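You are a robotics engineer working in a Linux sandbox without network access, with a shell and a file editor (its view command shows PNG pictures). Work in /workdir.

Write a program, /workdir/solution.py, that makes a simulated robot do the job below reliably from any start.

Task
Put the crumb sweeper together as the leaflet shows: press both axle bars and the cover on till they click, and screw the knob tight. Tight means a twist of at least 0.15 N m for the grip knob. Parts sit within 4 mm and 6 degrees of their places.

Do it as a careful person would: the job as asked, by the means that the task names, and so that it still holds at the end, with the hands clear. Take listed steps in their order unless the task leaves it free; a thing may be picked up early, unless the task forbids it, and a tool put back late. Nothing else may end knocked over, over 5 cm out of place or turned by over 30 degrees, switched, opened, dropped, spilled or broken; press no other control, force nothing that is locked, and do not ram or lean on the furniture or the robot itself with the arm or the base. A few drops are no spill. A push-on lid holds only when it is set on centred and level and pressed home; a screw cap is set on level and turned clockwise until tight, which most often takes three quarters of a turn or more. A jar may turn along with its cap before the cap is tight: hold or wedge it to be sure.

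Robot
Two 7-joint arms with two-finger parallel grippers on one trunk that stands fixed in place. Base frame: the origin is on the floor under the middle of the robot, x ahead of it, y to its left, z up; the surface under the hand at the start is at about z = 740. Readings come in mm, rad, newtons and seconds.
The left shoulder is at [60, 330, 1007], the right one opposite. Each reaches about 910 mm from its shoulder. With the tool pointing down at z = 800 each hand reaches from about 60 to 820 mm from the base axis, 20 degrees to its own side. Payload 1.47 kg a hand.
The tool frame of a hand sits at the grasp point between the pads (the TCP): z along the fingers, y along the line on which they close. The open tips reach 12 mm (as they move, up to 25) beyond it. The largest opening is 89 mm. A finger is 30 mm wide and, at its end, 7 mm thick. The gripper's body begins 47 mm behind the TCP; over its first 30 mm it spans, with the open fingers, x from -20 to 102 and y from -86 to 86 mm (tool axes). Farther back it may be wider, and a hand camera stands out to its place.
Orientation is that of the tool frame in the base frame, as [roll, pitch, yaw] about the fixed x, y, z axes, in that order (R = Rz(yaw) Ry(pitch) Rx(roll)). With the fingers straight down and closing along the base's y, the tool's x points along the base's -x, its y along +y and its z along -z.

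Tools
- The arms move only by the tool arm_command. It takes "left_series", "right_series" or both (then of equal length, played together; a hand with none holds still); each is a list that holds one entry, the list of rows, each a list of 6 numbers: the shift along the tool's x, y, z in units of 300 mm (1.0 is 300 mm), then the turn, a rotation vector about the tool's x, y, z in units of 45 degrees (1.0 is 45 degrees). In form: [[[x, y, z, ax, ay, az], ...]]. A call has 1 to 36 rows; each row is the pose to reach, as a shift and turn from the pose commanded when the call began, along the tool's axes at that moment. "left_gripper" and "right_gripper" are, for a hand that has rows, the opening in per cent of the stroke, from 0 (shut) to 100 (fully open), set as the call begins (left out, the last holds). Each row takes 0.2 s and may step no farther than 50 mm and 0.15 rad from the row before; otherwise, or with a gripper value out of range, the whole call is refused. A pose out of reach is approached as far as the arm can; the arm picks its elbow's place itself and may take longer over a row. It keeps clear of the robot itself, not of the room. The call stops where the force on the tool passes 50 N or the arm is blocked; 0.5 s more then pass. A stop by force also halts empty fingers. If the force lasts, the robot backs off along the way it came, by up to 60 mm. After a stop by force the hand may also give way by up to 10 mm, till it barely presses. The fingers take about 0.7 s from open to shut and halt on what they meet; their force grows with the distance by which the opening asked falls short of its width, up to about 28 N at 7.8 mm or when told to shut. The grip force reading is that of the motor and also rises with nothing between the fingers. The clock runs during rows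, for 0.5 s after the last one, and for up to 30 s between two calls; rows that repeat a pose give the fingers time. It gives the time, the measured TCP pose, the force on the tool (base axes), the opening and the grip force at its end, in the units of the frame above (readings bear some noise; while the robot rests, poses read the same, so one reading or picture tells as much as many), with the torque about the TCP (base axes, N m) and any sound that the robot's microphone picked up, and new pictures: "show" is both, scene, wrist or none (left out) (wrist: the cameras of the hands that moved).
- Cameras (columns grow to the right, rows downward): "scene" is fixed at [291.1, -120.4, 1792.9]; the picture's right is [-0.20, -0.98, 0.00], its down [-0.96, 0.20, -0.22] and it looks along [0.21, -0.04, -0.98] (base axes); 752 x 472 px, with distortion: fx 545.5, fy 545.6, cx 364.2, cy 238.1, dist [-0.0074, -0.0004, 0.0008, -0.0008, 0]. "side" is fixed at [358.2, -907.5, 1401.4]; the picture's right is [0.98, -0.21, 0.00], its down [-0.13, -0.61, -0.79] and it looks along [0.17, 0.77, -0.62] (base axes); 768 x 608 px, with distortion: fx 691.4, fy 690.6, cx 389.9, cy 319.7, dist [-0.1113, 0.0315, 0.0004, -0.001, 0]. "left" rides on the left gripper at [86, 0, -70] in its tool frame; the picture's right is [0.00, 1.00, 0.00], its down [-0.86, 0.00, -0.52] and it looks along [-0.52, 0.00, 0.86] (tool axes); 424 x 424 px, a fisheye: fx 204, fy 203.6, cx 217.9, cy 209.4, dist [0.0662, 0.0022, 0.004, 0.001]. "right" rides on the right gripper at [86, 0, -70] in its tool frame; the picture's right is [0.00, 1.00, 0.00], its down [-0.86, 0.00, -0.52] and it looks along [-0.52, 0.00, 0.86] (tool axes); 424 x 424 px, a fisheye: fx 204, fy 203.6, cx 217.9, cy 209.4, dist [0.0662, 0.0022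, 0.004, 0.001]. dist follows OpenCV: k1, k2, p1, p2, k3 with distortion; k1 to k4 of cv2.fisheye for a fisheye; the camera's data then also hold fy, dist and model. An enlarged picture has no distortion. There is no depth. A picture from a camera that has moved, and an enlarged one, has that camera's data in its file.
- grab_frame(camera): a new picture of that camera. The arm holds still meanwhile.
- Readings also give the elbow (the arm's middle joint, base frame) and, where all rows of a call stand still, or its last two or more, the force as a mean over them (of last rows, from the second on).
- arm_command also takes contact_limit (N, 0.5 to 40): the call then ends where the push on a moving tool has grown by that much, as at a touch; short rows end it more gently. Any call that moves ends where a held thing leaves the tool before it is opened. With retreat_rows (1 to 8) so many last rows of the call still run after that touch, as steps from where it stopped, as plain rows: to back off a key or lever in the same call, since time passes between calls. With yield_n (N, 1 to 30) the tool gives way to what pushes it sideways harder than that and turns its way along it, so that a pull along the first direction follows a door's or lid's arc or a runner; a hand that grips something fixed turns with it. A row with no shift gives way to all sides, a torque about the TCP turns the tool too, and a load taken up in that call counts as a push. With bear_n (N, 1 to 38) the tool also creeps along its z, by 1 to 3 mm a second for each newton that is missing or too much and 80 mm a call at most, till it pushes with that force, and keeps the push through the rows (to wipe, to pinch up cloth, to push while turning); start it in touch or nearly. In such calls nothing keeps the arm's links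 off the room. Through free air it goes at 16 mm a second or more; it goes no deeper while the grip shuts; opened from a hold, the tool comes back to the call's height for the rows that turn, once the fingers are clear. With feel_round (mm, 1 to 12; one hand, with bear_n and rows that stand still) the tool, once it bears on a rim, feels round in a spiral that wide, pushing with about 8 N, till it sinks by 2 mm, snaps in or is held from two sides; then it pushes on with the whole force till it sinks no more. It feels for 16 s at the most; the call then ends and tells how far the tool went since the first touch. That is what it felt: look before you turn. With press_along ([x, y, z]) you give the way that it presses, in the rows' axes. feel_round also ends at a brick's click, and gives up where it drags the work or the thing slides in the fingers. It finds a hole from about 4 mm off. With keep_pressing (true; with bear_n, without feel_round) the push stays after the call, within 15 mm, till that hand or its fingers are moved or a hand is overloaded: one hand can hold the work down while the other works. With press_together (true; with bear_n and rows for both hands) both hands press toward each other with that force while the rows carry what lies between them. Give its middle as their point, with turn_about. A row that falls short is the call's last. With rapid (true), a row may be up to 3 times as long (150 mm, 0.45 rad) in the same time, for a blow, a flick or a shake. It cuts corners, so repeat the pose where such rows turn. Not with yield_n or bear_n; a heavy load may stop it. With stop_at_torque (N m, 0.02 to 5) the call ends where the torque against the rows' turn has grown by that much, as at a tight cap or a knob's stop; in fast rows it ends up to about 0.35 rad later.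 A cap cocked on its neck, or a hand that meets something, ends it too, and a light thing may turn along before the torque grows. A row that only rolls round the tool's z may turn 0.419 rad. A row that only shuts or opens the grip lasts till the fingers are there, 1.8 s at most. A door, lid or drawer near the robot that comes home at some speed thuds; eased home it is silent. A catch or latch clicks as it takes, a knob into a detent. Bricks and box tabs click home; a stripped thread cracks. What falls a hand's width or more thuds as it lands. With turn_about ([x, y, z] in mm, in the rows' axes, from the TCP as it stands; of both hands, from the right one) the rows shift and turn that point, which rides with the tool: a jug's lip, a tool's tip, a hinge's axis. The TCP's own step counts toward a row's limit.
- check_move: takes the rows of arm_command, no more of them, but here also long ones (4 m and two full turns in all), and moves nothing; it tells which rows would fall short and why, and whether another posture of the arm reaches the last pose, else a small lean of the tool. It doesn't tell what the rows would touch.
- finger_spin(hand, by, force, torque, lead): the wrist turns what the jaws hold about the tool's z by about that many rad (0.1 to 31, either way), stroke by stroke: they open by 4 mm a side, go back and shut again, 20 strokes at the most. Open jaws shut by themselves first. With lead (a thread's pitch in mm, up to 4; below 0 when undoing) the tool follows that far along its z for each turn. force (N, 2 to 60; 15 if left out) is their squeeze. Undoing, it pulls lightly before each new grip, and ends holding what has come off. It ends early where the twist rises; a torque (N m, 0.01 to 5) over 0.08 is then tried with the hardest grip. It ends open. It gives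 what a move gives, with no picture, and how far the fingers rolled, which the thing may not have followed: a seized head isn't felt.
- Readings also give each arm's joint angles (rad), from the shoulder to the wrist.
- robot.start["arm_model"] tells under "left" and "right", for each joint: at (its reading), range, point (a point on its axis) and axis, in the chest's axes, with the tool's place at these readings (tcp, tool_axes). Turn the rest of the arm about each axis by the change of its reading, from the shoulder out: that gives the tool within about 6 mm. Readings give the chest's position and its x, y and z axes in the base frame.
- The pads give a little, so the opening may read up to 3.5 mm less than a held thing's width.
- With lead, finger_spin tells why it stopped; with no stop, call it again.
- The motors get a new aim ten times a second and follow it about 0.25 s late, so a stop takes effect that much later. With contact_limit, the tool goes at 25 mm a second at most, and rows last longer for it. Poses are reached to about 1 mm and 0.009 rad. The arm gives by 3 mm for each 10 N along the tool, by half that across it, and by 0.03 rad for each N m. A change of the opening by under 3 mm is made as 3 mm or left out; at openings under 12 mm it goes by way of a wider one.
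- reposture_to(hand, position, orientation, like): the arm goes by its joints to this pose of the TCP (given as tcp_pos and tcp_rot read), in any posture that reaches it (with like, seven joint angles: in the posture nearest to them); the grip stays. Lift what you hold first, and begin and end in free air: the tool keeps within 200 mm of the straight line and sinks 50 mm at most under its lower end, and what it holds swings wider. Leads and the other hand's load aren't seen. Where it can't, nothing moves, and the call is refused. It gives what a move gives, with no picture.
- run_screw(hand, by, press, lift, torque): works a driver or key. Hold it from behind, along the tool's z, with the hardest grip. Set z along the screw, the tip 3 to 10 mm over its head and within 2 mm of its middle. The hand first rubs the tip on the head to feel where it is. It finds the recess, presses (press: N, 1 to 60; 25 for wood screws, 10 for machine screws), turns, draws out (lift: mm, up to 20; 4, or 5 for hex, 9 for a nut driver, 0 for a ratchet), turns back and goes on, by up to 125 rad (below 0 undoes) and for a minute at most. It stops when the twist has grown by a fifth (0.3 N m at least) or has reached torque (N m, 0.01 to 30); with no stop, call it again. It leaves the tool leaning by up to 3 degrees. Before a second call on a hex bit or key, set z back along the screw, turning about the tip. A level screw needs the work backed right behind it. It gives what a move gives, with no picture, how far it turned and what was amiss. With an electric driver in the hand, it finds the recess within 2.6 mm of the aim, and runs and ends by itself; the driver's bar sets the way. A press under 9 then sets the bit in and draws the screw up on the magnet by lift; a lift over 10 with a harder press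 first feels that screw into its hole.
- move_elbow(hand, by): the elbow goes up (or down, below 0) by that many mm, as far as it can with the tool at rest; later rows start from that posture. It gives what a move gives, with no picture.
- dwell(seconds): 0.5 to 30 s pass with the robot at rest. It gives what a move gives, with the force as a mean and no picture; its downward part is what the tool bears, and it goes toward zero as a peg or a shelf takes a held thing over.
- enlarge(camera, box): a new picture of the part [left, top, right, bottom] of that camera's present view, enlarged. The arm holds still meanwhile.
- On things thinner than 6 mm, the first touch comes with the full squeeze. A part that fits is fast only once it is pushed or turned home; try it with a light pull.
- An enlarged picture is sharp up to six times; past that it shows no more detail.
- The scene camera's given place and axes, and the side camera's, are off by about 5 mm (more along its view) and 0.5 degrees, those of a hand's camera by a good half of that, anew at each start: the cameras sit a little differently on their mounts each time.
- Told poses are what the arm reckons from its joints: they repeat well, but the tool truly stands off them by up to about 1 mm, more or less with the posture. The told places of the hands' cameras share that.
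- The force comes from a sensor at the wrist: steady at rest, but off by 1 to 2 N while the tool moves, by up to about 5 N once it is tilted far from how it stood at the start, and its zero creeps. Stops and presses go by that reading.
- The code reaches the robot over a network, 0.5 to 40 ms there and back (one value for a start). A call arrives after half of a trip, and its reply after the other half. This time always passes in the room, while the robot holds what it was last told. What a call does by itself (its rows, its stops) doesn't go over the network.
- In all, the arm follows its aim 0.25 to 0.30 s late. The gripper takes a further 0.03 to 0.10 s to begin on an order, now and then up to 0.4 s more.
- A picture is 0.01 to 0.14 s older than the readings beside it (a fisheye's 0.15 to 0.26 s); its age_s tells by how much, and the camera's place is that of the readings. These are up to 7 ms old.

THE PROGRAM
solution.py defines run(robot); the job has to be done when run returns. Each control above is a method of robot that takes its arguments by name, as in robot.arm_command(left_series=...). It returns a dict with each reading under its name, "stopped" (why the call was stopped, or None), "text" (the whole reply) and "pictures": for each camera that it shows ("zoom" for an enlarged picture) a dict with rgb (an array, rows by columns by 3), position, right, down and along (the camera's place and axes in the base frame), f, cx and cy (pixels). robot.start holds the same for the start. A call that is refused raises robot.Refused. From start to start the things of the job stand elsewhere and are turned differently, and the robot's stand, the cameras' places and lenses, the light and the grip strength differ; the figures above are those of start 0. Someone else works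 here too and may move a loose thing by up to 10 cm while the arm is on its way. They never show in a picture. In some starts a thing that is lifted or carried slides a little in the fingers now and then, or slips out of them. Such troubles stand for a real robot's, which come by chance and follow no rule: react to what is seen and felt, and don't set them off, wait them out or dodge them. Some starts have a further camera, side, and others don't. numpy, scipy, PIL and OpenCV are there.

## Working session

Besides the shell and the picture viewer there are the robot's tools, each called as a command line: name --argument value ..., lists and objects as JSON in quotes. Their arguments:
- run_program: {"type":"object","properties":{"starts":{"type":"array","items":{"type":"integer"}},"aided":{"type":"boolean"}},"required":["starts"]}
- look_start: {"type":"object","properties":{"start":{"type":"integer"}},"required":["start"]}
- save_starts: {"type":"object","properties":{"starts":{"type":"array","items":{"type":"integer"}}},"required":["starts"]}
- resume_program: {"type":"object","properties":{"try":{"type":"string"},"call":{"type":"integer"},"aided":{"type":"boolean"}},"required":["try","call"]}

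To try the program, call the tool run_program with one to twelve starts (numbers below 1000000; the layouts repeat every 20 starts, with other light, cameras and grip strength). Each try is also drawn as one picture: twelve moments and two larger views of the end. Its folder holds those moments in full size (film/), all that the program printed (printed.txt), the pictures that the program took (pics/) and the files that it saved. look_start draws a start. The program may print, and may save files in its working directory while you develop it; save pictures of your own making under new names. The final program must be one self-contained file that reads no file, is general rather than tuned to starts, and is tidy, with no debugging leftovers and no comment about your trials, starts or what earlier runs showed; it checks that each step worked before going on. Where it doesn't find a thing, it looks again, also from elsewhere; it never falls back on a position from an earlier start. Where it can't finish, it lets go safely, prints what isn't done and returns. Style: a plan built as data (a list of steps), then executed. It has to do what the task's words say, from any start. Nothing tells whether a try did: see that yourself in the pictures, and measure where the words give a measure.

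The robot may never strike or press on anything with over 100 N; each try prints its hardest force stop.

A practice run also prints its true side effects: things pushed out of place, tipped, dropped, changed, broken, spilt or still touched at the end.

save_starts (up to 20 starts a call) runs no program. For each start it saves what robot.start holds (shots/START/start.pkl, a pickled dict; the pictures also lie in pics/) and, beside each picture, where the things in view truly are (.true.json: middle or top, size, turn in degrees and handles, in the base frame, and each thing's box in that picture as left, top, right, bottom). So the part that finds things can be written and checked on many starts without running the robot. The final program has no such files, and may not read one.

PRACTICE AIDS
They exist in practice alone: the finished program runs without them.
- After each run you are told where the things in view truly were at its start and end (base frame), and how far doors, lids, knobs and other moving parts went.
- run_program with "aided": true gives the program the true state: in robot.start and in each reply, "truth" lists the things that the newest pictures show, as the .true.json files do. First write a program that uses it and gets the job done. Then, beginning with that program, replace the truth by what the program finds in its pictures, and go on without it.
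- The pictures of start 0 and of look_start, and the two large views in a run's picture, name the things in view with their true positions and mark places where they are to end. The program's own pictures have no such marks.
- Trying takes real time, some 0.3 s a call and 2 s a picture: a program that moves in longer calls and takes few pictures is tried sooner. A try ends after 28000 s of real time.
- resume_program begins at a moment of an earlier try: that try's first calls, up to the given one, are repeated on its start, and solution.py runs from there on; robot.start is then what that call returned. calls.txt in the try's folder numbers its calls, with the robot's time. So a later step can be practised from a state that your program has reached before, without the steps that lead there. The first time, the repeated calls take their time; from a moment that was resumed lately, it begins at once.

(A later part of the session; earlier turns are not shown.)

run_program --starts '[200,219,101,102,105,106,108,110,112,116]'

```text
start 200: the program ran to its end; ended at 1625 s after 673 calls; force stops 0; side effects: sw knob on the floor; picture: runs/041_start200/film.png
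truly, at the start (base frame, mm): sweeper chassis middle [493.0, -165.0, 754.0], turned -91.0 degrees; wheel axle middle [690.0, 103.0, 749.0], turned -71.0 degrees; brush roller middle [585.0, -147.0, 752.0], turned 24.0 degrees; crumb pan middle [665.0, -32.0, 752.0], turned 97.0 degrees; wheel axle middle [425.0, 76.0, 749.0], turned 136.0 degrees; brush roller middle [350.0, -64.0, 752.0], turned 148.0 degrees; crumb pan middle [471.0, -18.0, 752.0], turned 61.0 degrees; brush comb middle [436.0, 179.0, 751.0], turned 179.0 degrees; axle bar middle [397.0, -250.0, 745.0], turned -95.0 degrees; axle bar middle [673.0, -215.0, 745.0], turned -84.0 degrees; sweeper cover middle [571.0, -444.0, 762.0], turned 131.0 degrees; grip knob middle [332.0, -155.0, 757.0], turned 62.0 degrees
truly, at the end (base frame, mm): sweeper chassis middle [501.0, -160.0, 754.0], turned -91.0 degrees; sweeper cover middle [501.0, -160.0, 778.0], turned 89.0 degrees; white dish middle [585.0, 595.0, 748.0], turned -90.0 degrees
put in the axle bar: the axle bar has slipped
set on the grip knob: injected
set on the grip knob: the grip knob is not to be seen
set on the grip knob: the grip knob is not to be seen
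set on the grip knob: the grip knob is not to be seen
set on the grip knob: the grip knob is not to be seen
set on the grip knob: the grip knob is not to be seen
set on the grip knob: the grip knob is not to be seen
set on the grip knob: the grip knob is not to be seen
set on the grip knob: the grip knob is not to be seen
Not done: set on the grip knob, tighten the grip knob

start 219: the program ran to its end; ended at 639 s after 394 calls; force stops 0; side effects: none; picture: runs/041_start219/film.png
truly, at the start (base frame, mm): sweeper chassis middle [564.0, -151.0, 754.0], turned 90.0 degrees; wheel axle middle [256.0, 107.0, 749.0], turned -1.0 degrees; brush roller middle [603.0, 15.0, 752.0], turned -29.0 degrees; crumb pan middle [694.0, 156.0, 752.0], turned 65.0 degrees; wheel axle middle [515.0, 77.0, 749.0], turned 157.0 degrees; brush roller middle [424.0, 225.0, 752.0], turned 83.0 degrees; crumb pan middle [549.0, 176.0, 752.0], turned 34.0 degrees; brush comb middle [395.0, 91.0, 751.0], turned 161.0 degrees; axle bar middle [318.0, -99.0, 745.0], turned -88.0 degrees; axle bar middle [267.0, -90.0, 745.0], turned -103.0 degrees; sweeper cover middle [413.0, -155.0, 762.0], turned 97.0 degrees; grip knob middle [391.0, -372.0, 757.0], turned -2.0 degrees; leaflet middle [808.0, -110.0, 873.0], turned -93.0 degrees
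truly, at the end (base frame, mm): sweeper chassis middle [576.0, -146.0, 754.0], turned 90.0 degrees; wheel axle middle [575.0, -69.0, 749.0], turned -90.0 degrees; crumb pan middle [575.0, -195.0, 755.0], turned 90.0 degrees; crumb pan middle [575.0, -96.0, 755.0], turned -90.0 degrees; axle bar middle [617.0, -146.0, 765.0], turned -90.0 degrees; axle bar middle [535.0, -146.0, 765.0], turned -90.0 degrees; sweeper cover middle [576.0, -146.0, 778.0], turned 90.0 degrees; grip knob middle [576.0, -146.0, 806.0], turned 14.0 degrees; white dish middle [535.0, 745.0, 748.0], turned -90.0 degrees; toothpick pot middle [330.0, 815.0, 770.0], turned -90.0 degrees; tasting cup middle [305.0, -840.0, 757.0], turned -90.0 degrees; funnel lid middle [395.0, -850.0, 748.0], turned -90.0 degrees; filter disc middle [490.0, -855.0, 767.0], turned -90.0 degrees; vinegar cruet middle [460.0, 895.0, 783.0], turned -90.0 degrees
set on the grip knob: injected
The sweeper is put together and its knob is tight.

start 101: the program ran to its end; ended at 742 s after 436 calls; force stops 1, the hardest at 50 N; side effects: none; picture: runs/041_start101/film.png
truly, at the start (base frame, mm): sweeper chassis middle [415.0, -49.0, 754.0], turned -71.0 degrees; wheel axle middle [458.0, 155.0, 749.0], turned 63.0 degrees; brush roller middle [295.0, 134.0, 752.0], turned -39.0 degrees; crumb pan middle [556.0, 88.0, 752.0], turned 75.0 degrees; wheel axle middle [551.0, -114.0, 749.0], turned 31.0 degrees; brush roller middle [245.0, -43.0, 752.0], turned -4.0 degrees; crumb pan middle [576.0, 221.0, 752.0], turned -24.0 degrees; brush comb middle [342.0, 218.0, 751.0], turned -96.0 degrees; axle bar middle [610.0, -135.0, 745.0], turned 85.0 degrees; axle bar middle [295.0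, -39.0, 745.0], turned -95.0 degrees; sweeper cover middle [513.0, -357.0, 762.0], turned -42.0 degrees; grip knob middle [342.0, -320.0, 757.0], turned -69.0 degrees; leaflet middle [787.0, -132.0, 873.0], turned -91.0 degrees
truly, at the end (base frame, mm): sweeper chassis middle [477.0, 85.0, 754.0], turned -68.0 degrees; sweeper cover middle [477.0, 85.0, 778.0], turned -68.0 degrees; grip knob middle [477.0, 85.0, 806.0], turned 73.0 degrees; toothpick pot middle [330.0, 765.0, 770.0], turned -90.0 degrees; white dish middle [535.0, 695.0, 748.0], turned -90.0 degrees; soy sauce cruet middle [370.0, 850.0, 783.0], turned -90.0 degrees; vinegar cruet middle [460.0, 845.0, 783.0], turned -90.0 degrees; tasting cup middle [305.0, -890.0, 757.0], turned -90.0 degrees
set on the grip knob: injected
set on the grip knob: the sweeper is not where it was
The sweeper is put together and its knob is tight.

start 102: the program ran to its end; ended at 1245 s after 598 calls; force stops 0; side effects: sw knob on the floor; picture: runs/041_start102/film.png
truly, at the start (base frame, mm): sweeper chassis middle [495.0, 13.0, 754.0], turned -88.0 degrees; wheel axle middle [615.0, -41.0, 749.0], turned -54.0 degrees; brush roller middle [349.0, 329.0, 752.0], turned -109.0 degrees; crumb pan middle [632.0, 275.0, 752.0], turned -97.0 degrees; wheel axle middle [353.0, 255.0, 749.0], turned -118.0 degrees; brush roller middle [632.0, 42.0, 752.0], turned 85.0 degrees; crumb pan middle [461.0, 224.0, 752.0], turned -24.0 degrees; brush comb middle [445.0, 320.0, 751.0], turned 159.0 degrees; axle bar middle [289.0, 39.0, 745.0], turned -82.0 degrees; axle bar middle [343.0, 35.0, 745.0], turned -96.0 degrees; sweeper cover middle [498.0, -217.0, 762.0], turned 173.0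 degrees; grip knob middle [323.0, -194.0, 757.0], turned -155.0 degrees
truly, at the end (base frame, mm): sweeper chassis middle [504.0, 9.0, 754.0], turned -88.0 degrees; sweeper cover middle [504.0, 9.0, 778.0], turned 92.0 degrees; tasting cup middle [355.0, -790.0, 757.0], turned -90.0 degrees; funnel lid middle [445.0, -800.0, 748.0], turned -90.0 degrees; toothpick pot middle [380.0, 865.0, 770.0], turned -90.0 degrees; tasting cup middle [355.0, -865.0, 757.0], turned -90.0 degrees; white dish middle [585.0, 795.0, 748.0], turned -90.0 degrees
set on the grip knob: injected
set on the grip knob: the grip knob is not to be seen
set on the grip knob: the grip knob is not to be seen
set on the grip knob: the grip knob is not to be seen
set on the grip knob: the grip knob is not to be seen
set on the grip knob: the grip knob is not to be seen
set on the grip knob: the grip knob is not to be seen
set on the grip knob: the grip knob is not to be seen
set on the grip knob: the grip knob is not to be seen
Not done: set on the grip knob, tighten the grip knob

start 105: the program ran to its end; ended at 717 s after 418 calls; force stops 0; side effects: none; picture: runs/041_start105/film.png
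truly, at the start (base frame, mm): sweeper chassis middle [540.0, -150.0, 754.0], turned -90.0 degrees; wheel axle middle [425.0, -53.0, 749.0], turned -162.0 degrees; brush roller middle [412.0, -196.0, 752.0], turned -28.0 degrees; crumb pan middle [662.0, 58.0, 752.0], turned 103.0 degrees; wheel axle middle [616.0, 157.0, 749.0], turned -86.0 degrees; brush roller middle [368.0, 63.0, 752.0], turned 67.0 degrees; crumb pan middle [590.0, 36.0, 752.0], turned 6.0 degrees; brush comb middle [410.0, 176.0, 751.0], turned -127.0 degrees; axle bar middle [654.0, -145.0, 745.0], turned -108.0 degrees; axle bar middle [499.0, 77.0, 745.0], turned 102.0 degrees; sweeper cover middle [658.0, -438.0, 762.0], turned -92.0 degrees; grip knob middle [553.0, -412.0, 757.0], turned -174.0 degrees
truly, at the end (base frame, mm): sweeper chassis middle [551.0, -145.0, 754.0], turned -89.0 degrees; wheel axle middle [551.0, -222.0, 749.0], turned 91.0 degrees; brush roller middle [550.0, -127.0, 752.0], turned -89.0 degrees; crumb pan middle [551.0, -195.0, 755.0], turned 91.0 degrees; wheel axle middle [549.0, -68.0, 749.0], turned -89.0 degrees; brush roller middle [550.0, -165.0, 752.0], turned 91.0 degrees; crumb pan middle [550.0, -97.0, 755.0], turned -89.0 degrees; brush comb middle [550.0, -146.0, 758.0], turned 91.0 degrees; axle bar middle [592.0, -145.0, 765.0], turned -89.0 degrees; axle bar middle [510.0, -146.0, 765.0], turned 91.0 degrees; sweeper cover middle [551.0, -145.0, 778.0], turned -89.0 degrees; grip knob middle [551.0, -145.0, 806.0], turned -6.0 degrees; toothpick pot middle [430.0, 715.0, 770.0], turned -90.0 degrees; soy sauce cruet middle [470.0, 800.0, 783.0], turned -90.0 degrees; white dish middle [635.0, 645.0, 748.0], turned -90.0 degrees; vinegar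 cruet middle [560.0, 795.0, 783.0], turned -90.0 degrees
set on the grip knob: injected
The sweeper is put together and its knob is tight.

start 106: the program ran to its end; ended at 730 s after 422 calls; force stops 0; side effects: none; picture: runs/041_start106/film.png
truly, at the start (base frame, mm): sweeper chassis middle [381.0, -76.0, 754.0], turned 112.0 degrees; wheel axle middle [270.0, 214.0, 749.0], turned -67.0 degrees; brush roller middle [346.0, 143.0, 752.0], turned 88.0 degrees; crumb pan middle [628.0, -26.0, 752.0], turned 26.0 degrees; wheel axle middle [462.0, 139.0, 749.0], turned 82.0 degrees; brush roller middle [525.0, 37.0, 752.0], turned 137.0 degrees; crumb pan middle [431.0, 187.0, 752.0], turned -92.0 degrees; brush comb middle [456.0, 345.0, 751.0], turned 63.0 degrees; axle bar middle [368.0, 78.0, 745.0], turned -168.0 degrees; axle bar middle [275.0, -178.0, 745.0], turned -92.0 degrees; sweeper cover middle [538.0, -361.0, 762.0], turned 46.0 degrees; grip knob middle [387.0, -377.0, 757.0], turned -105.0 degrees; leaflet middle [789.0, -114.0, 873.0], turned -89.0 degrees
truly, at the end (base frame, mm): sweeper chassis middle [384.0, -80.0, 754.0], turned 114.0 degrees; wheel axle middle [352.0, -10.0, 749.0], turned -66.0 degrees; brush roller middle [392.0, -98.0, 752.0], turned 113.0 degrees; crumb pan middle [404.0, -126.0, 755.0], turned 114.0 degrees; wheel axle middle [415.0, -151.0, 749.0], turned 114.0 degrees; brush roller middle [377.0, -63.0, 752.0], turned 114.0 degrees; crumb pan middle [363.0, -36.0, 755.0], turned -66.0 degrees; brush comb middle [384.0, -81.0, 758.0], turned 114.0 degrees; axle bar middle [421.0, -64.0, 765.0], turned 114.0 degrees; axle bar middle [346.0, -97.0, 765.0], turned -66.0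 degrees; sweeper cover middle [384.0, -80.0, 778.0], turned 114.0 degrees; grip knob middle [384.0, -80.0, 806.0], turned 173.0 degrees; white dish middle [535.0, 745.0, 748.0], turned -90.0 degrees; toothpick pot middle [330.0, 815.0, 770.0], turned -90.0 degrees; tasting cup middle [305.0, -840.0, 757.0], turned -90.0 degrees; funnel lid middle [395.0, -850.0, 748.0], turned -90.0 degrees
set on the grip knob: injected
The sweeper is put together and its knob is tight.

start 108: the program ran to its end; ended at 738 s after 437 calls; force stops 0; side effects: none; picture: runs/041_start108/film.png
truly, at the start (base frame, mm): sweeper chassis middle [552.0, -123.0, 754.0], turned -93.0 degrees; wheel axle middle [391.0, 29.0, 749.0], turned 166.0 degrees; brush roller middle [677.0, -208.0, 752.0], turned -139.0 degrees; crumb pan middle [700.0, -67.0, 752.0], turned 106.0 degrees; wheel axle middle [413.0, 141.0, 749.0], turned -67.0 degrees; brush roller middle [569.0, 171.0, 752.0], turned -80.0 degrees; crumb pan middle [736.0, 51.0, 752.0], turned 14.0 degrees; brush comb middle [658.0, 35.0, 751.0], turned -133.0 degrees; axle bar middle [377.0, -118.0, 745.0], turned -120.0 degrees; axle bar middle [453.0, -181.0, 745.0], turned 91.0 degrees; sweeper cover middle [531.0, -412.0, 762.0], turned -80.0 degrees; grip knob middle [361.0, -249.0, 757.0], turned -5.0 degrees
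truly, at the end (base frame, mm): sweeper chassis middle [562.0, -117.0, 754.0], turned -95.0 degrees; crumb pan middle [557.0, -166.0, 755.0], turned 85.0 degrees; sweeper cover middle [562.0, -117.0, 778.0], turned -95.0 degrees; grip knob middle [562.0, -117.0, 806.0], turned -116.0 degrees; white dish middle [635.0, 695.0, 748.0], turned -90.0 degrees
put in the crumb pan: the crumb pan is not where it was
set on the grip knob: injected
The sweeper is put together and its knob is tight.

start 110: the program ran to its end; ended at 716 s after 422 calls; force stops 0; side effects: none; picture: runs/041_start110/film.png
truly, at the start (base frame, mm): sweeper chassis middle [697.0, -101.0, 754.0], turned 92.0 degrees; wheel axle middle [512.0, -196.0, 749.0], turned -13.0 degrees; brush roller middle [764.0, 57.0, 752.0], turned -130.0 degrees; crumb pan middle [611.0, 196.0, 752.0], turned 15.0 degrees; wheel axle middle [634.0, 86.0, 749.0], turned -118.0 degrees; brush roller middle [490.0, 98.0, 752.0], turned -164.0 degrees; crumb pan middle [744.0, 182.0, 752.0], turned -139.0 degrees; brush comb middle [421.0, 156.0, 751.0], turned 24.0 degrees; axle bar middle [475.0, -6.0, 745.0], turned 158.0 degrees; axle bar middle [398.0, -207.0, 745.0], turned -79.0 degrees; sweeper cover middle [647.0, -381.0, 762.0], turned -82.0 degrees; grip knob middle [496.0, -303.0, 757.0], turned -57.0 degrees
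truly, at the end (base frame, mm): sweeper chassis middle [706.0, -95.0, 754.0], turned 91.0 degrees; wheel axle middle [704.0, -18.0, 749.0], turned -89.0 degrees; crumb pan middle [706.0, -144.0, 755.0], turned -89.0 degrees; axle bar middle [665.0, -96.0, 765.0], turned -89.0 degrees; sweeper cover middle [706.0, -95.0, 778.0], turned -89.0 degrees; grip knob middle [706.0, -95.0, 806.0], turned -81.0 degrees; toothpick pot middle [480.0, 765.0, 770.0], turned -90.0 degrees; white dish middle [685.0, 695.0, 748.0], turned -90.0 degrees
set on the grip knob: injected
The sweeper is put together and its knob is tight.

start 112: the program ran to its end; ended at 616 s after 334 calls; force stops 8, the hardest at 87 N; side effects: none; picture: runs/041_start112/film.png
truly, at the start (base frame, mm): sweeper chassis middle [539.0, -232.0, 754.0], turned -86.0 degrees; wheel axle middle [618.0, -35.0, 749.0], turned -105.0 degrees; brush roller middle [536.0, 178.0, 752.0], turned 59.0 degrees; crumb pan middle [528.0, -42.0, 752.0], turned -2.0 degrees; wheel axle middle [641.0, 104.0, 749.0], turned 180.0 degrees; brush roller middle [560.0, 43.0, 752.0], turned 58.0 degrees; crumb pan middle [741.0, -17.0, 752.0], turned -73.0 degrees; brush comb middle [437.0, 59.0, 751.0], turned -81.0 degrees; axle bar middle [693.0, -220.0, 745.0], turned -34.0 degrees; axle bar middle [398.0, -288.0, 745.0], turned 106.0 degrees; sweeper cover middle [697.0, -510.0, 762.0], turned 172.0 degrees; grip knob middle [506.0, -511.0, 757.0], turned -126.0 degrees
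truly, at the end (base frame, mm): sweeper chassis middle [547.0, -227.0, 754.0], turned -85.0 degrees; wheel axle middle [541.0, -150.0, 749.0], turned -85.0 degrees; sweeper cover middle [547.0, -227.0, 778.0], turned -85.0 degrees; grip knob middle [364.0, -83.0, 757.0], turned 156.0 degrees; toothpick pot middle [430.0, 665.0, 770.0], turned -90.0 degrees; soy sauce cruet middle [470.0, 750.0, 783.0], turned -90.0 degrees; vinegar cruet middle [560.0, 745.0, 783.0], turned -90.0 degrees; white dish middle [635.0, 595.0, 748.0], turned -90.0 degrees
set on the grip knob: injected
set on the grip knob: the grip knob is not where it was
set on the grip knob: the arm did not get where it was sent
set on the grip knob: the arm did not get where it was sent
set on the grip knob: the arm did not get where it was sent
set on the grip knob: the arm did not get where it was sent
set on the grip knob: the arm did not get where it was sent
set on the grip knob: the arm did not get where it was sent
set on the grip knob: the arm did not get where it was sent
Not done: set on the grip knob, tighten the grip knob

start 116: the program ran to its end; ended at 785 s after 447 calls; force stops 0; side effects: none; picture: runs/041_start116/film.png
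truly, at the start (base frame, mm): sweeper chassis middle [574.0, 1.0, 754.0], turned 162.0 degrees; wheel axle middle [264.0, -39.0, 749.0], turned 41.0 degrees; brush roller middle [503.0, 110.0, 752.0], turned -86.0 degrees; crumb pan middle [436.0, 294.0, 752.0], turned -113.0 degrees; wheel axle middle [541.0, 323.0, 749.0], turned 28.0 degrees; brush roller middle [657.0, 248.0, 752.0], turned -35.0 degrees; crumb pan middle [400.0, 72.0, 752.0], turned -96.0 degrees; brush comb middle [369.0, 143.0, 751.0], turned -94.0 degrees; axle bar middle [331.0, -20.0, 745.0], turned -90.0 degrees; axle bar middle [392.0, -110.0, 745.0], turned -101.0 degrees; sweeper cover middle [556.0, -221.0, 762.0], turned 139.0 degrees; grip knob middle [358.0, -373.0, 757.0], turned 23.0 degrees; leaflet middle [802.0, -90.0, 873.0], turned -89.0 degrees
truly, at the end (base frame, mm): sweeper chassis middle [581.0, -2.0, 754.0], turned 160.0 degrees; wheel axle middle [508.0, 24.0, 749.0], turned -20.0 degrees; brush roller middle [563.0, 5.0, 752.0], turned 160.0 degrees; crumb pan middle [534.0, 14.0, 755.0], turned 161.0 degrees; wheel axle middle [654.0, -28.0, 749.0], turned -20.0 degrees; brush roller middle [599.0, -8.0, 752.0], turned 160.0 degrees; crumb pan middle [628.0, -18.0, 755.0], turned 160.0 degrees; brush comb middle [581.0, -2.0, 758.0], turned 160.0 degrees; axle bar middle [567.0, -41.0, 765.0], turned -20.0 degrees; axle bar middle [595.0, 37.0, 765.0], turned -19.0 degrees; sweeper cover middle [581.0, -2.0, 778.0], turned 160.0 degrees; grip knob middle [581.0, -2.0, 806.0], turned 140.0 degrees; white dish middle [535.0, 745.0, 748.0], turned -90.0 degrees; toothpick pot middle [330.0, 815.0, 770.0], turned -90.0 degrees; tasting cup middle [305.0, -840.0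, 757.0], turned -90.0 degrees; funnel lid middle [395.0, -850.0, 748.0], turned -90.0 degrees
set on the grip knob: injected
set on the grip knob: the arm did not get where it was sent
The sweeper is put together and its knob is tight.
```

```bash
cd /workdir; f(){ sed -n '/DROPPED/,$p' runs/041_start$1/log.txt | grep -v "fit measure_\|fit look \| pic " | sed 's/ T \[[^]]*\]//' | cut -c1-235; }; echo ==112; f 112 | head -48; for s in 200 102 219 105 106 108 110 116 101; do echo == $s; f $s | grep "DROPPED\|STRAY grip knob (\|SETBACK" | head -5 | cut -c1-110; done
```

```text
==112
DROPPED 13 19 0.8
SETBACK injected
#280 447s rise<free_hand<run r [536.10 -287.70 937.40] yaw -42.28 tilt 0.25 F [0.2 0.4 0. ] o 70.3 q7 0.87
#281 450s travel<park<use r [380.10 -520.20 1000.40] yaw -59.87 tilt 0.21 F [0.1 0.5 0. ] o 70.3 q7 0.38
#284 455s travel<approach<look_round l [358.20 -132.50 868.30] yaw -42.80 tilt 0.24 F [-0.3  0.6  0.1] o 39.6 q7 0.36
#286 458s travel<approach<look_round l [440.20 -45.00 869.10] yaw -42.80 tilt 0.24 F [-0.2  0.6  0.1] o 39.6 q7 0.11
STRAY grip knob ('rolled2', '[420.37 -113.47 757.57] yaw -132.19 tilt 0.00', 'room 42') truth None
#288 486s travel<approach<take_up l [419.90 -113.10 839.20] yaw -42.28 tilt 0.15 F [-0.2  0.6  0.2] o 36.4 q7 0.26
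#289 487s take_up<recover<fetch l [420.50 -113.10 811.60] yaw -42.28 tilt 0.15 F [-0.1  0.3  0.5] o 36.4 q7 0.27
#290 489s lower<grasp<take_up l [420.30 -113.40 789.70] yaw -42.28 tilt 0.15 F [0.  0.7 0. ] o 36.4 q7 0.28
#291 490s grip<grasp<take_up l [420.30 -113.40 789.80] yaw -42.28 tilt 0.15 F [ 0.   0.6 -0.1] o 29.5 q7 0.28
#292 491s grasp<take_up<recover l [420.40 -113.00 809.50] yaw -42.28 tilt 0.15 F [-0.1  0.6 -0.5] o 29.5 q7 0.27
#293 510s travel<convey<set_down l [639.90 223.90 808.20] yaw -89.73 tilt 43.60 F [1.3 1.9 0.7] o 29.5 q7 -0.82
#294 512s lower<set_down<set_aside l [639.70 224.00 788.60] yaw -89.61 tilt 43.72 F [0.6 1.6 3.3] o 29.5 q7 -0.81
#295 513s rise<release<set_down l [639.80 224.00 788.60] yaw -89.61 tilt 43.72 F [1.1 1.4 3.4] o 29.5 q7 -0.81
#296 514s grip<release<set_down l [639.90 223.90 786.60] yaw -90.13 tilt 43.72 F [1.2 1.7 0.7] o 35.5 q7 -0.81
#297 516s rise<release<set_down l [639.50 199.30 812.50] yaw -90.13 tilt 43.60 F [1.5 1.8 0.3] o 35.5 q7 -0.82
== PICK grip knob left lean 0
#298 520s travel<approach<pick l [639.90 250.50 816.90] yaw -89.67 tilt 61.76 F [ 0.4  1.3 -0.2] o 61.6 q7 -2.17
      fit fit_on_table [639.26 265.66 757.51] yaw 180.00 tilt 0.00 sup 0.27 n 62
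SETBACK the grip knob is not where it was
#300 522s rise<free_hand<run l [640.30 250.80 847.60] yaw -89.67 tilt 61.71 F [ 0.1  1.5 -0.1] o 61.6 q7 -2.14
#301 529s travel<park<use l [379.30 519.60 1000.70] yaw 60.33 tilt 0.18 F [ 0.   0.8 -0.1] o 61.6 q7 0.08
#302 530s park<use<overviews l [379.30 519.60 1000.70] yaw 60.33 tilt 0.18 F [ 0.   0.5 -0.2] o 61.6 q7 0.08
#303 532s park<use<overviews l [380.10 520.50 999.90] yaw 60.10 tilt 0.24 F [-0.1  0.6  0.2] o 61.6 q7 0.54
#306 536s travel<approach<look_round l [613.60 208.50 868.30] yaw 0.92 tilt 0.36 F [-0.1  0.5  0.1] o 39.6 q7 0.33
#308 538s travel<approach<look_round l [611.90 328.30 869.00] yaw 0.80 tilt 0.36 F [0.  0.7 0.1] o 39.6 q7 0.09
STRAY grip knob ('rolled2', '[638.95 271.55 757.55] yaw -89.70 tilt 0.01', 'room 374') truth None
#310 557s travel<approach<take_up l [638.80 272.10 839.20] yaw 0.29 tilt 0.15 F [-0.3  0.8  0. ] o 35.5 q7 0.19
#311 558s take_up<recover<fetch l [638.50 271.80 810.60] yaw 0.29 tilt 0.31 F [-0.3  0.3  0. ] o 35.5 q7 0.20
#312 560s lower<grasp<take_up l [638.80 271.50 789.40] yaw 0.29 tilt 0.31 F [0.1 0.5 0.2] o 35.5 q7 0.21
#313 561s grip<grasp<take_up l [638.80 271.60 789.40] yaw 0.29 tilt 0.31 F [0.1 0.7 0.3] o 30.0 q7 0.21
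#314 563s grasp<take_up<recover l [638.80 272.00 810.20] yaw 0.29 tilt 0.31 F [-0.3  0.6 -0.4] o 30.0 q7 0.20
#315 579s travel<convey<set_down l [648.30 256.30 825.70] yaw 88.01 tilt 76.79 F [2.4 2.5 1.6] o 30.0 q7 0.78 STOP row 28 the force on the tool passed its limit at 79 N (the readings are from after the stop); the commanded pose is now 
SHORT 34.74558309841513 False
SETBACK the arm did not get where it was sent
#316 580s rise<free_hand<run l [645.70 257.30 859.00] yaw 92.19 tilt 78.78 F [0.7 2.1 0. ] o 30.0 q7 0.81
#317 585s travel<convey<set_down l [520.70 76.70 835.50] yaw 57.58 tilt 82.22 F [ 0.8  2.3 -0.2] o 30.0 q7 0.76 STOP row 13 the force on the tool passed its limit at 50 N (the readings are from after the stop); the commanded pose is no
SHORT 85.68459777939823 False
SETBACK the arm did not get where it was sent
#318 586s rise<free_hand<run l [520.50 77.40 864.90] yaw 57.07 tilt 82.28 F [ 0.9  1.5 -1.7] o 30.0 q7 0.79
#319 588s travel<convey<set_down l [488.90 24.60 836.00] yaw 42.11 tilt 82.02 F [ 1.4  1.1 -0.8] o 30.0 q7 0.79 STOP row 6 (the force on the tool passed its limit at 50 N (the readings are from after the stop); the commanded pose is no
SHORT 45.549448299730244 False
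SETBACK the arm did not get where it was sent
#320 590s rise<free_hand<run l [488.20 24.40 865.30] yaw 42.63 tilt 82.36 F [ 1.   1.3 -2. ] o 30.0 q7 0.81
#321 592s travel<convey<set_down l [477.90 8.20 824.20] yaw 46.12 tilt 75.92 F [-1.9  1.7 -2.3] o 30.0 q7 0.79 STOP row 7 (the force on the tool passed its limit at 71 N (the readings are from after the stop); the commanded pose is now
SHORT 32.58068792473744 False
SETBACK the arm did not get where it was sent
== 200
DROPPED 7 13 0.5
SETBACK injected
SETBACK the grip knob is not to be seen
SETBACK the grip knob is not to be seen
SETBACK the grip knob is not to be seen
== 102
DROPPED 6 18 0.8
SETBACK injected
SETBACK the grip knob is not to be seen
SETBACK the grip knob is not to be seen
SETBACK the grip knob is not to be seen
== 219
DROPPED 7 19 -0.5
SETBACK injected
STRAY grip knob ('up', '[423.67 -282.73 757.69] yaw 123.20 tilt 0.00', 'room 82') truth None
== 105
DROPPED 11 18 0.8
SETBACK injected
STRAY grip knob ('rolled0', '[453.21 -124.65 761.51] yaw -30.17 tilt 0.00', 'room 19') truth None
STRAY grip knob ('up', '[426.86 -307.59 756.91] yaw 127.22 tilt 0.00', 'room 74') truth None
== 106
DROPPED 12 19 -0.5
SETBACK injected
STRAY grip knob ('rolled2', '[295.88 -127.93 756.99] yaw -115.43 tilt 0.00', 'room 21') truth None
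STRAY grip knob ('up', '[579.98 -290.98 756.95] yaw 152.10 tilt 0.00', 'room 149') truth None
== 108
DROPPED 7 16 0.5
SETBACK injected
STRAY grip knob ('rolled2', '[366.18 -207.20 757.12] yaw -39.65 tilt 0.00', 'room 107') truth None
STRAY grip knob ('up', '[397.10 -295.43 757.05] yaw 124.99 tilt 0.00', 'room 112') truth None
== 110
DROPPED 6 19 0.8
SETBACK injected
STRAY grip knob ('up', '[429.47 -277.03 756.74] yaw 141.81 tilt 0.00', 'room 210') truth None
== 116
DROPPED 9 25 -0.5
SETBACK injected
STRAY grip knob ('rolled2', '[503.03 -243.65 757.90] yaw 84.74 tilt 0.01', 'room 174') truth None
SETBACK the arm did not get where it was sent
STRAY grip knob ('rolled2', '[668.05 -286.70 757.88] yaw -82.19 tilt 0.00', 'room 181') truth None
== 101
DROPPED 6 18 0.5
SETBACK injected
STRAY grip knob ('rolled2', '[310.68 -215.73 756.72] yaw -160.75 tilt 0.01', 'room 86') truth None
STRAY grip knob ('up', '[640.42 294.51 756.66] yaw 130.89 tilt 0.00', 'room 290') truth None
SETBACK the sweeper is not where it was
```

```bash
cd /workdir; ls; wc -l src/*.py; cat final.sh mk.sh; cat e10.py; cat ed.py
```

```text
cal.pkl
chk156.py
chk199.py
devlib.py
dv.py
dx.py
e1.py
e10.py
e1_old.py
e2.py
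e3.py
e4.py
e5.py
e6.py
e7.py
e8.py
e8b.py
e9.py
ed.py
final.sh
final_v5.py
final_v6.py
m1.py
m10.py
m11.py
m12.py
m13.py
m14.py
m15.py
m156.png
m16.py
m17.py
m18.py
m19.py
m199.png
m2.py
m20.py
m21.py
m22.py
m23.py
m24.py
m25.py
m26.py
m27.py
m28.py
m29.py
m3.py
m30.py
m31.py
m32.py
m33.py
m34.py
m35.py
m36.py
m37.py
m38.py
m4.py
m5.py
m6.py
m7.py
m8.py
m9.py
mk.sh
mk1.png
mk2.png
mont.py
mount9.pkl
ortho.py
p40.py
p41.py
p42.py
p43.py
p44.py
p45.py
p46.py
p47.py
pfit.py
pics
runs
shots
sm.py
solution.py
src
src_v1
src_v2
src_v3
src_v4
src_v5
src_v6
start0
tl.py
v
   76 src/a_head.py
  121 src/b_solid.py
  109 src/c_parts.py
  179 src/d_view.py
  134 src/e_find.py
  186 src/f_hand.py
  145 src/g_bench.py
  426 src/h_skills.py
  226 src/h_strays.py
   86 src/i_plan.py
 1688 total
#!/bin/bash
python3 - <<'P'
import glob
parts=[open(f).read().strip('\n') for f in sorted(glob.glob('/workdir/src/*.py'))]
s='\n\n\n'.join(parts)+'\n'
assert '\n\n\n\n' not in s and max(map(len,s.split('\n')))<=120
open('/workdir/solution.py','w').write(s); exec(compile(s,'solution.py','exec'),{}); print(len(s.split('\n')),'lines')
P
#!/bin/bash
# development build: library parts + logging + experiment
cat src/*.py dx.py "$@" > solution.py; python3 -c "exec(open('solution.py').read())"

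# the knob is let go once while it is carried
import random
_done=[]
_f0=fetch
def fetch(bench,kind,seat):
    hand=_f0(bench,kind,seat)
    if kind is KNOB and not _done:
        _done.append(1); rnd=random.Random(int(abs(bench.chassis[0,3]*1000)))
        goal=raised(flat(*bench.chassis[:2,3],0,yaw_of(hand.aim))@FINGERS_DOWN,869)
        path=hand.route(goal,TABLE_Z+92,22); k=max(2,int(len(path)*rnd.uniform(.25,.8)))
        tilt=rnd.choice([0,0.5,-0.5,0.8])
        hand.play(path[:k])
        if tilt:
            ax=hand.aim[:3,1]; c=hand.aim[:3,3]; U=raised(pose(c,tilt*ax)@pose(-c)@hand.aim,25)
            if bench.strain(hand,U)<math.inf and headroom(U)>55: hand.go(U)
            hand.grip(70)
        else:
            hand.play(path[k:k+3] or path[-1:],70)
        hand.held=None; hand.rise(20); hand.go(levelled(hand.aim)@FINGERS_DOWN)
        log('DROPPED',k,len(path),tilt); raise Setback('injected')
    return hand
def sub(p,old,new,count=1):
    p='/workdir/src/'+p; s=open(p).read(); assert old in s,(p,old); open(p,'w').write(s.replace(old,new,count))
def span(p,a,b,new):
    p='/workdir/src/'+p; s=open(p).read(); i=s.index(a); j=s.index(b,i) if b else len(s); open(p,'w').write(s[:i]+new+s[j:])
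```

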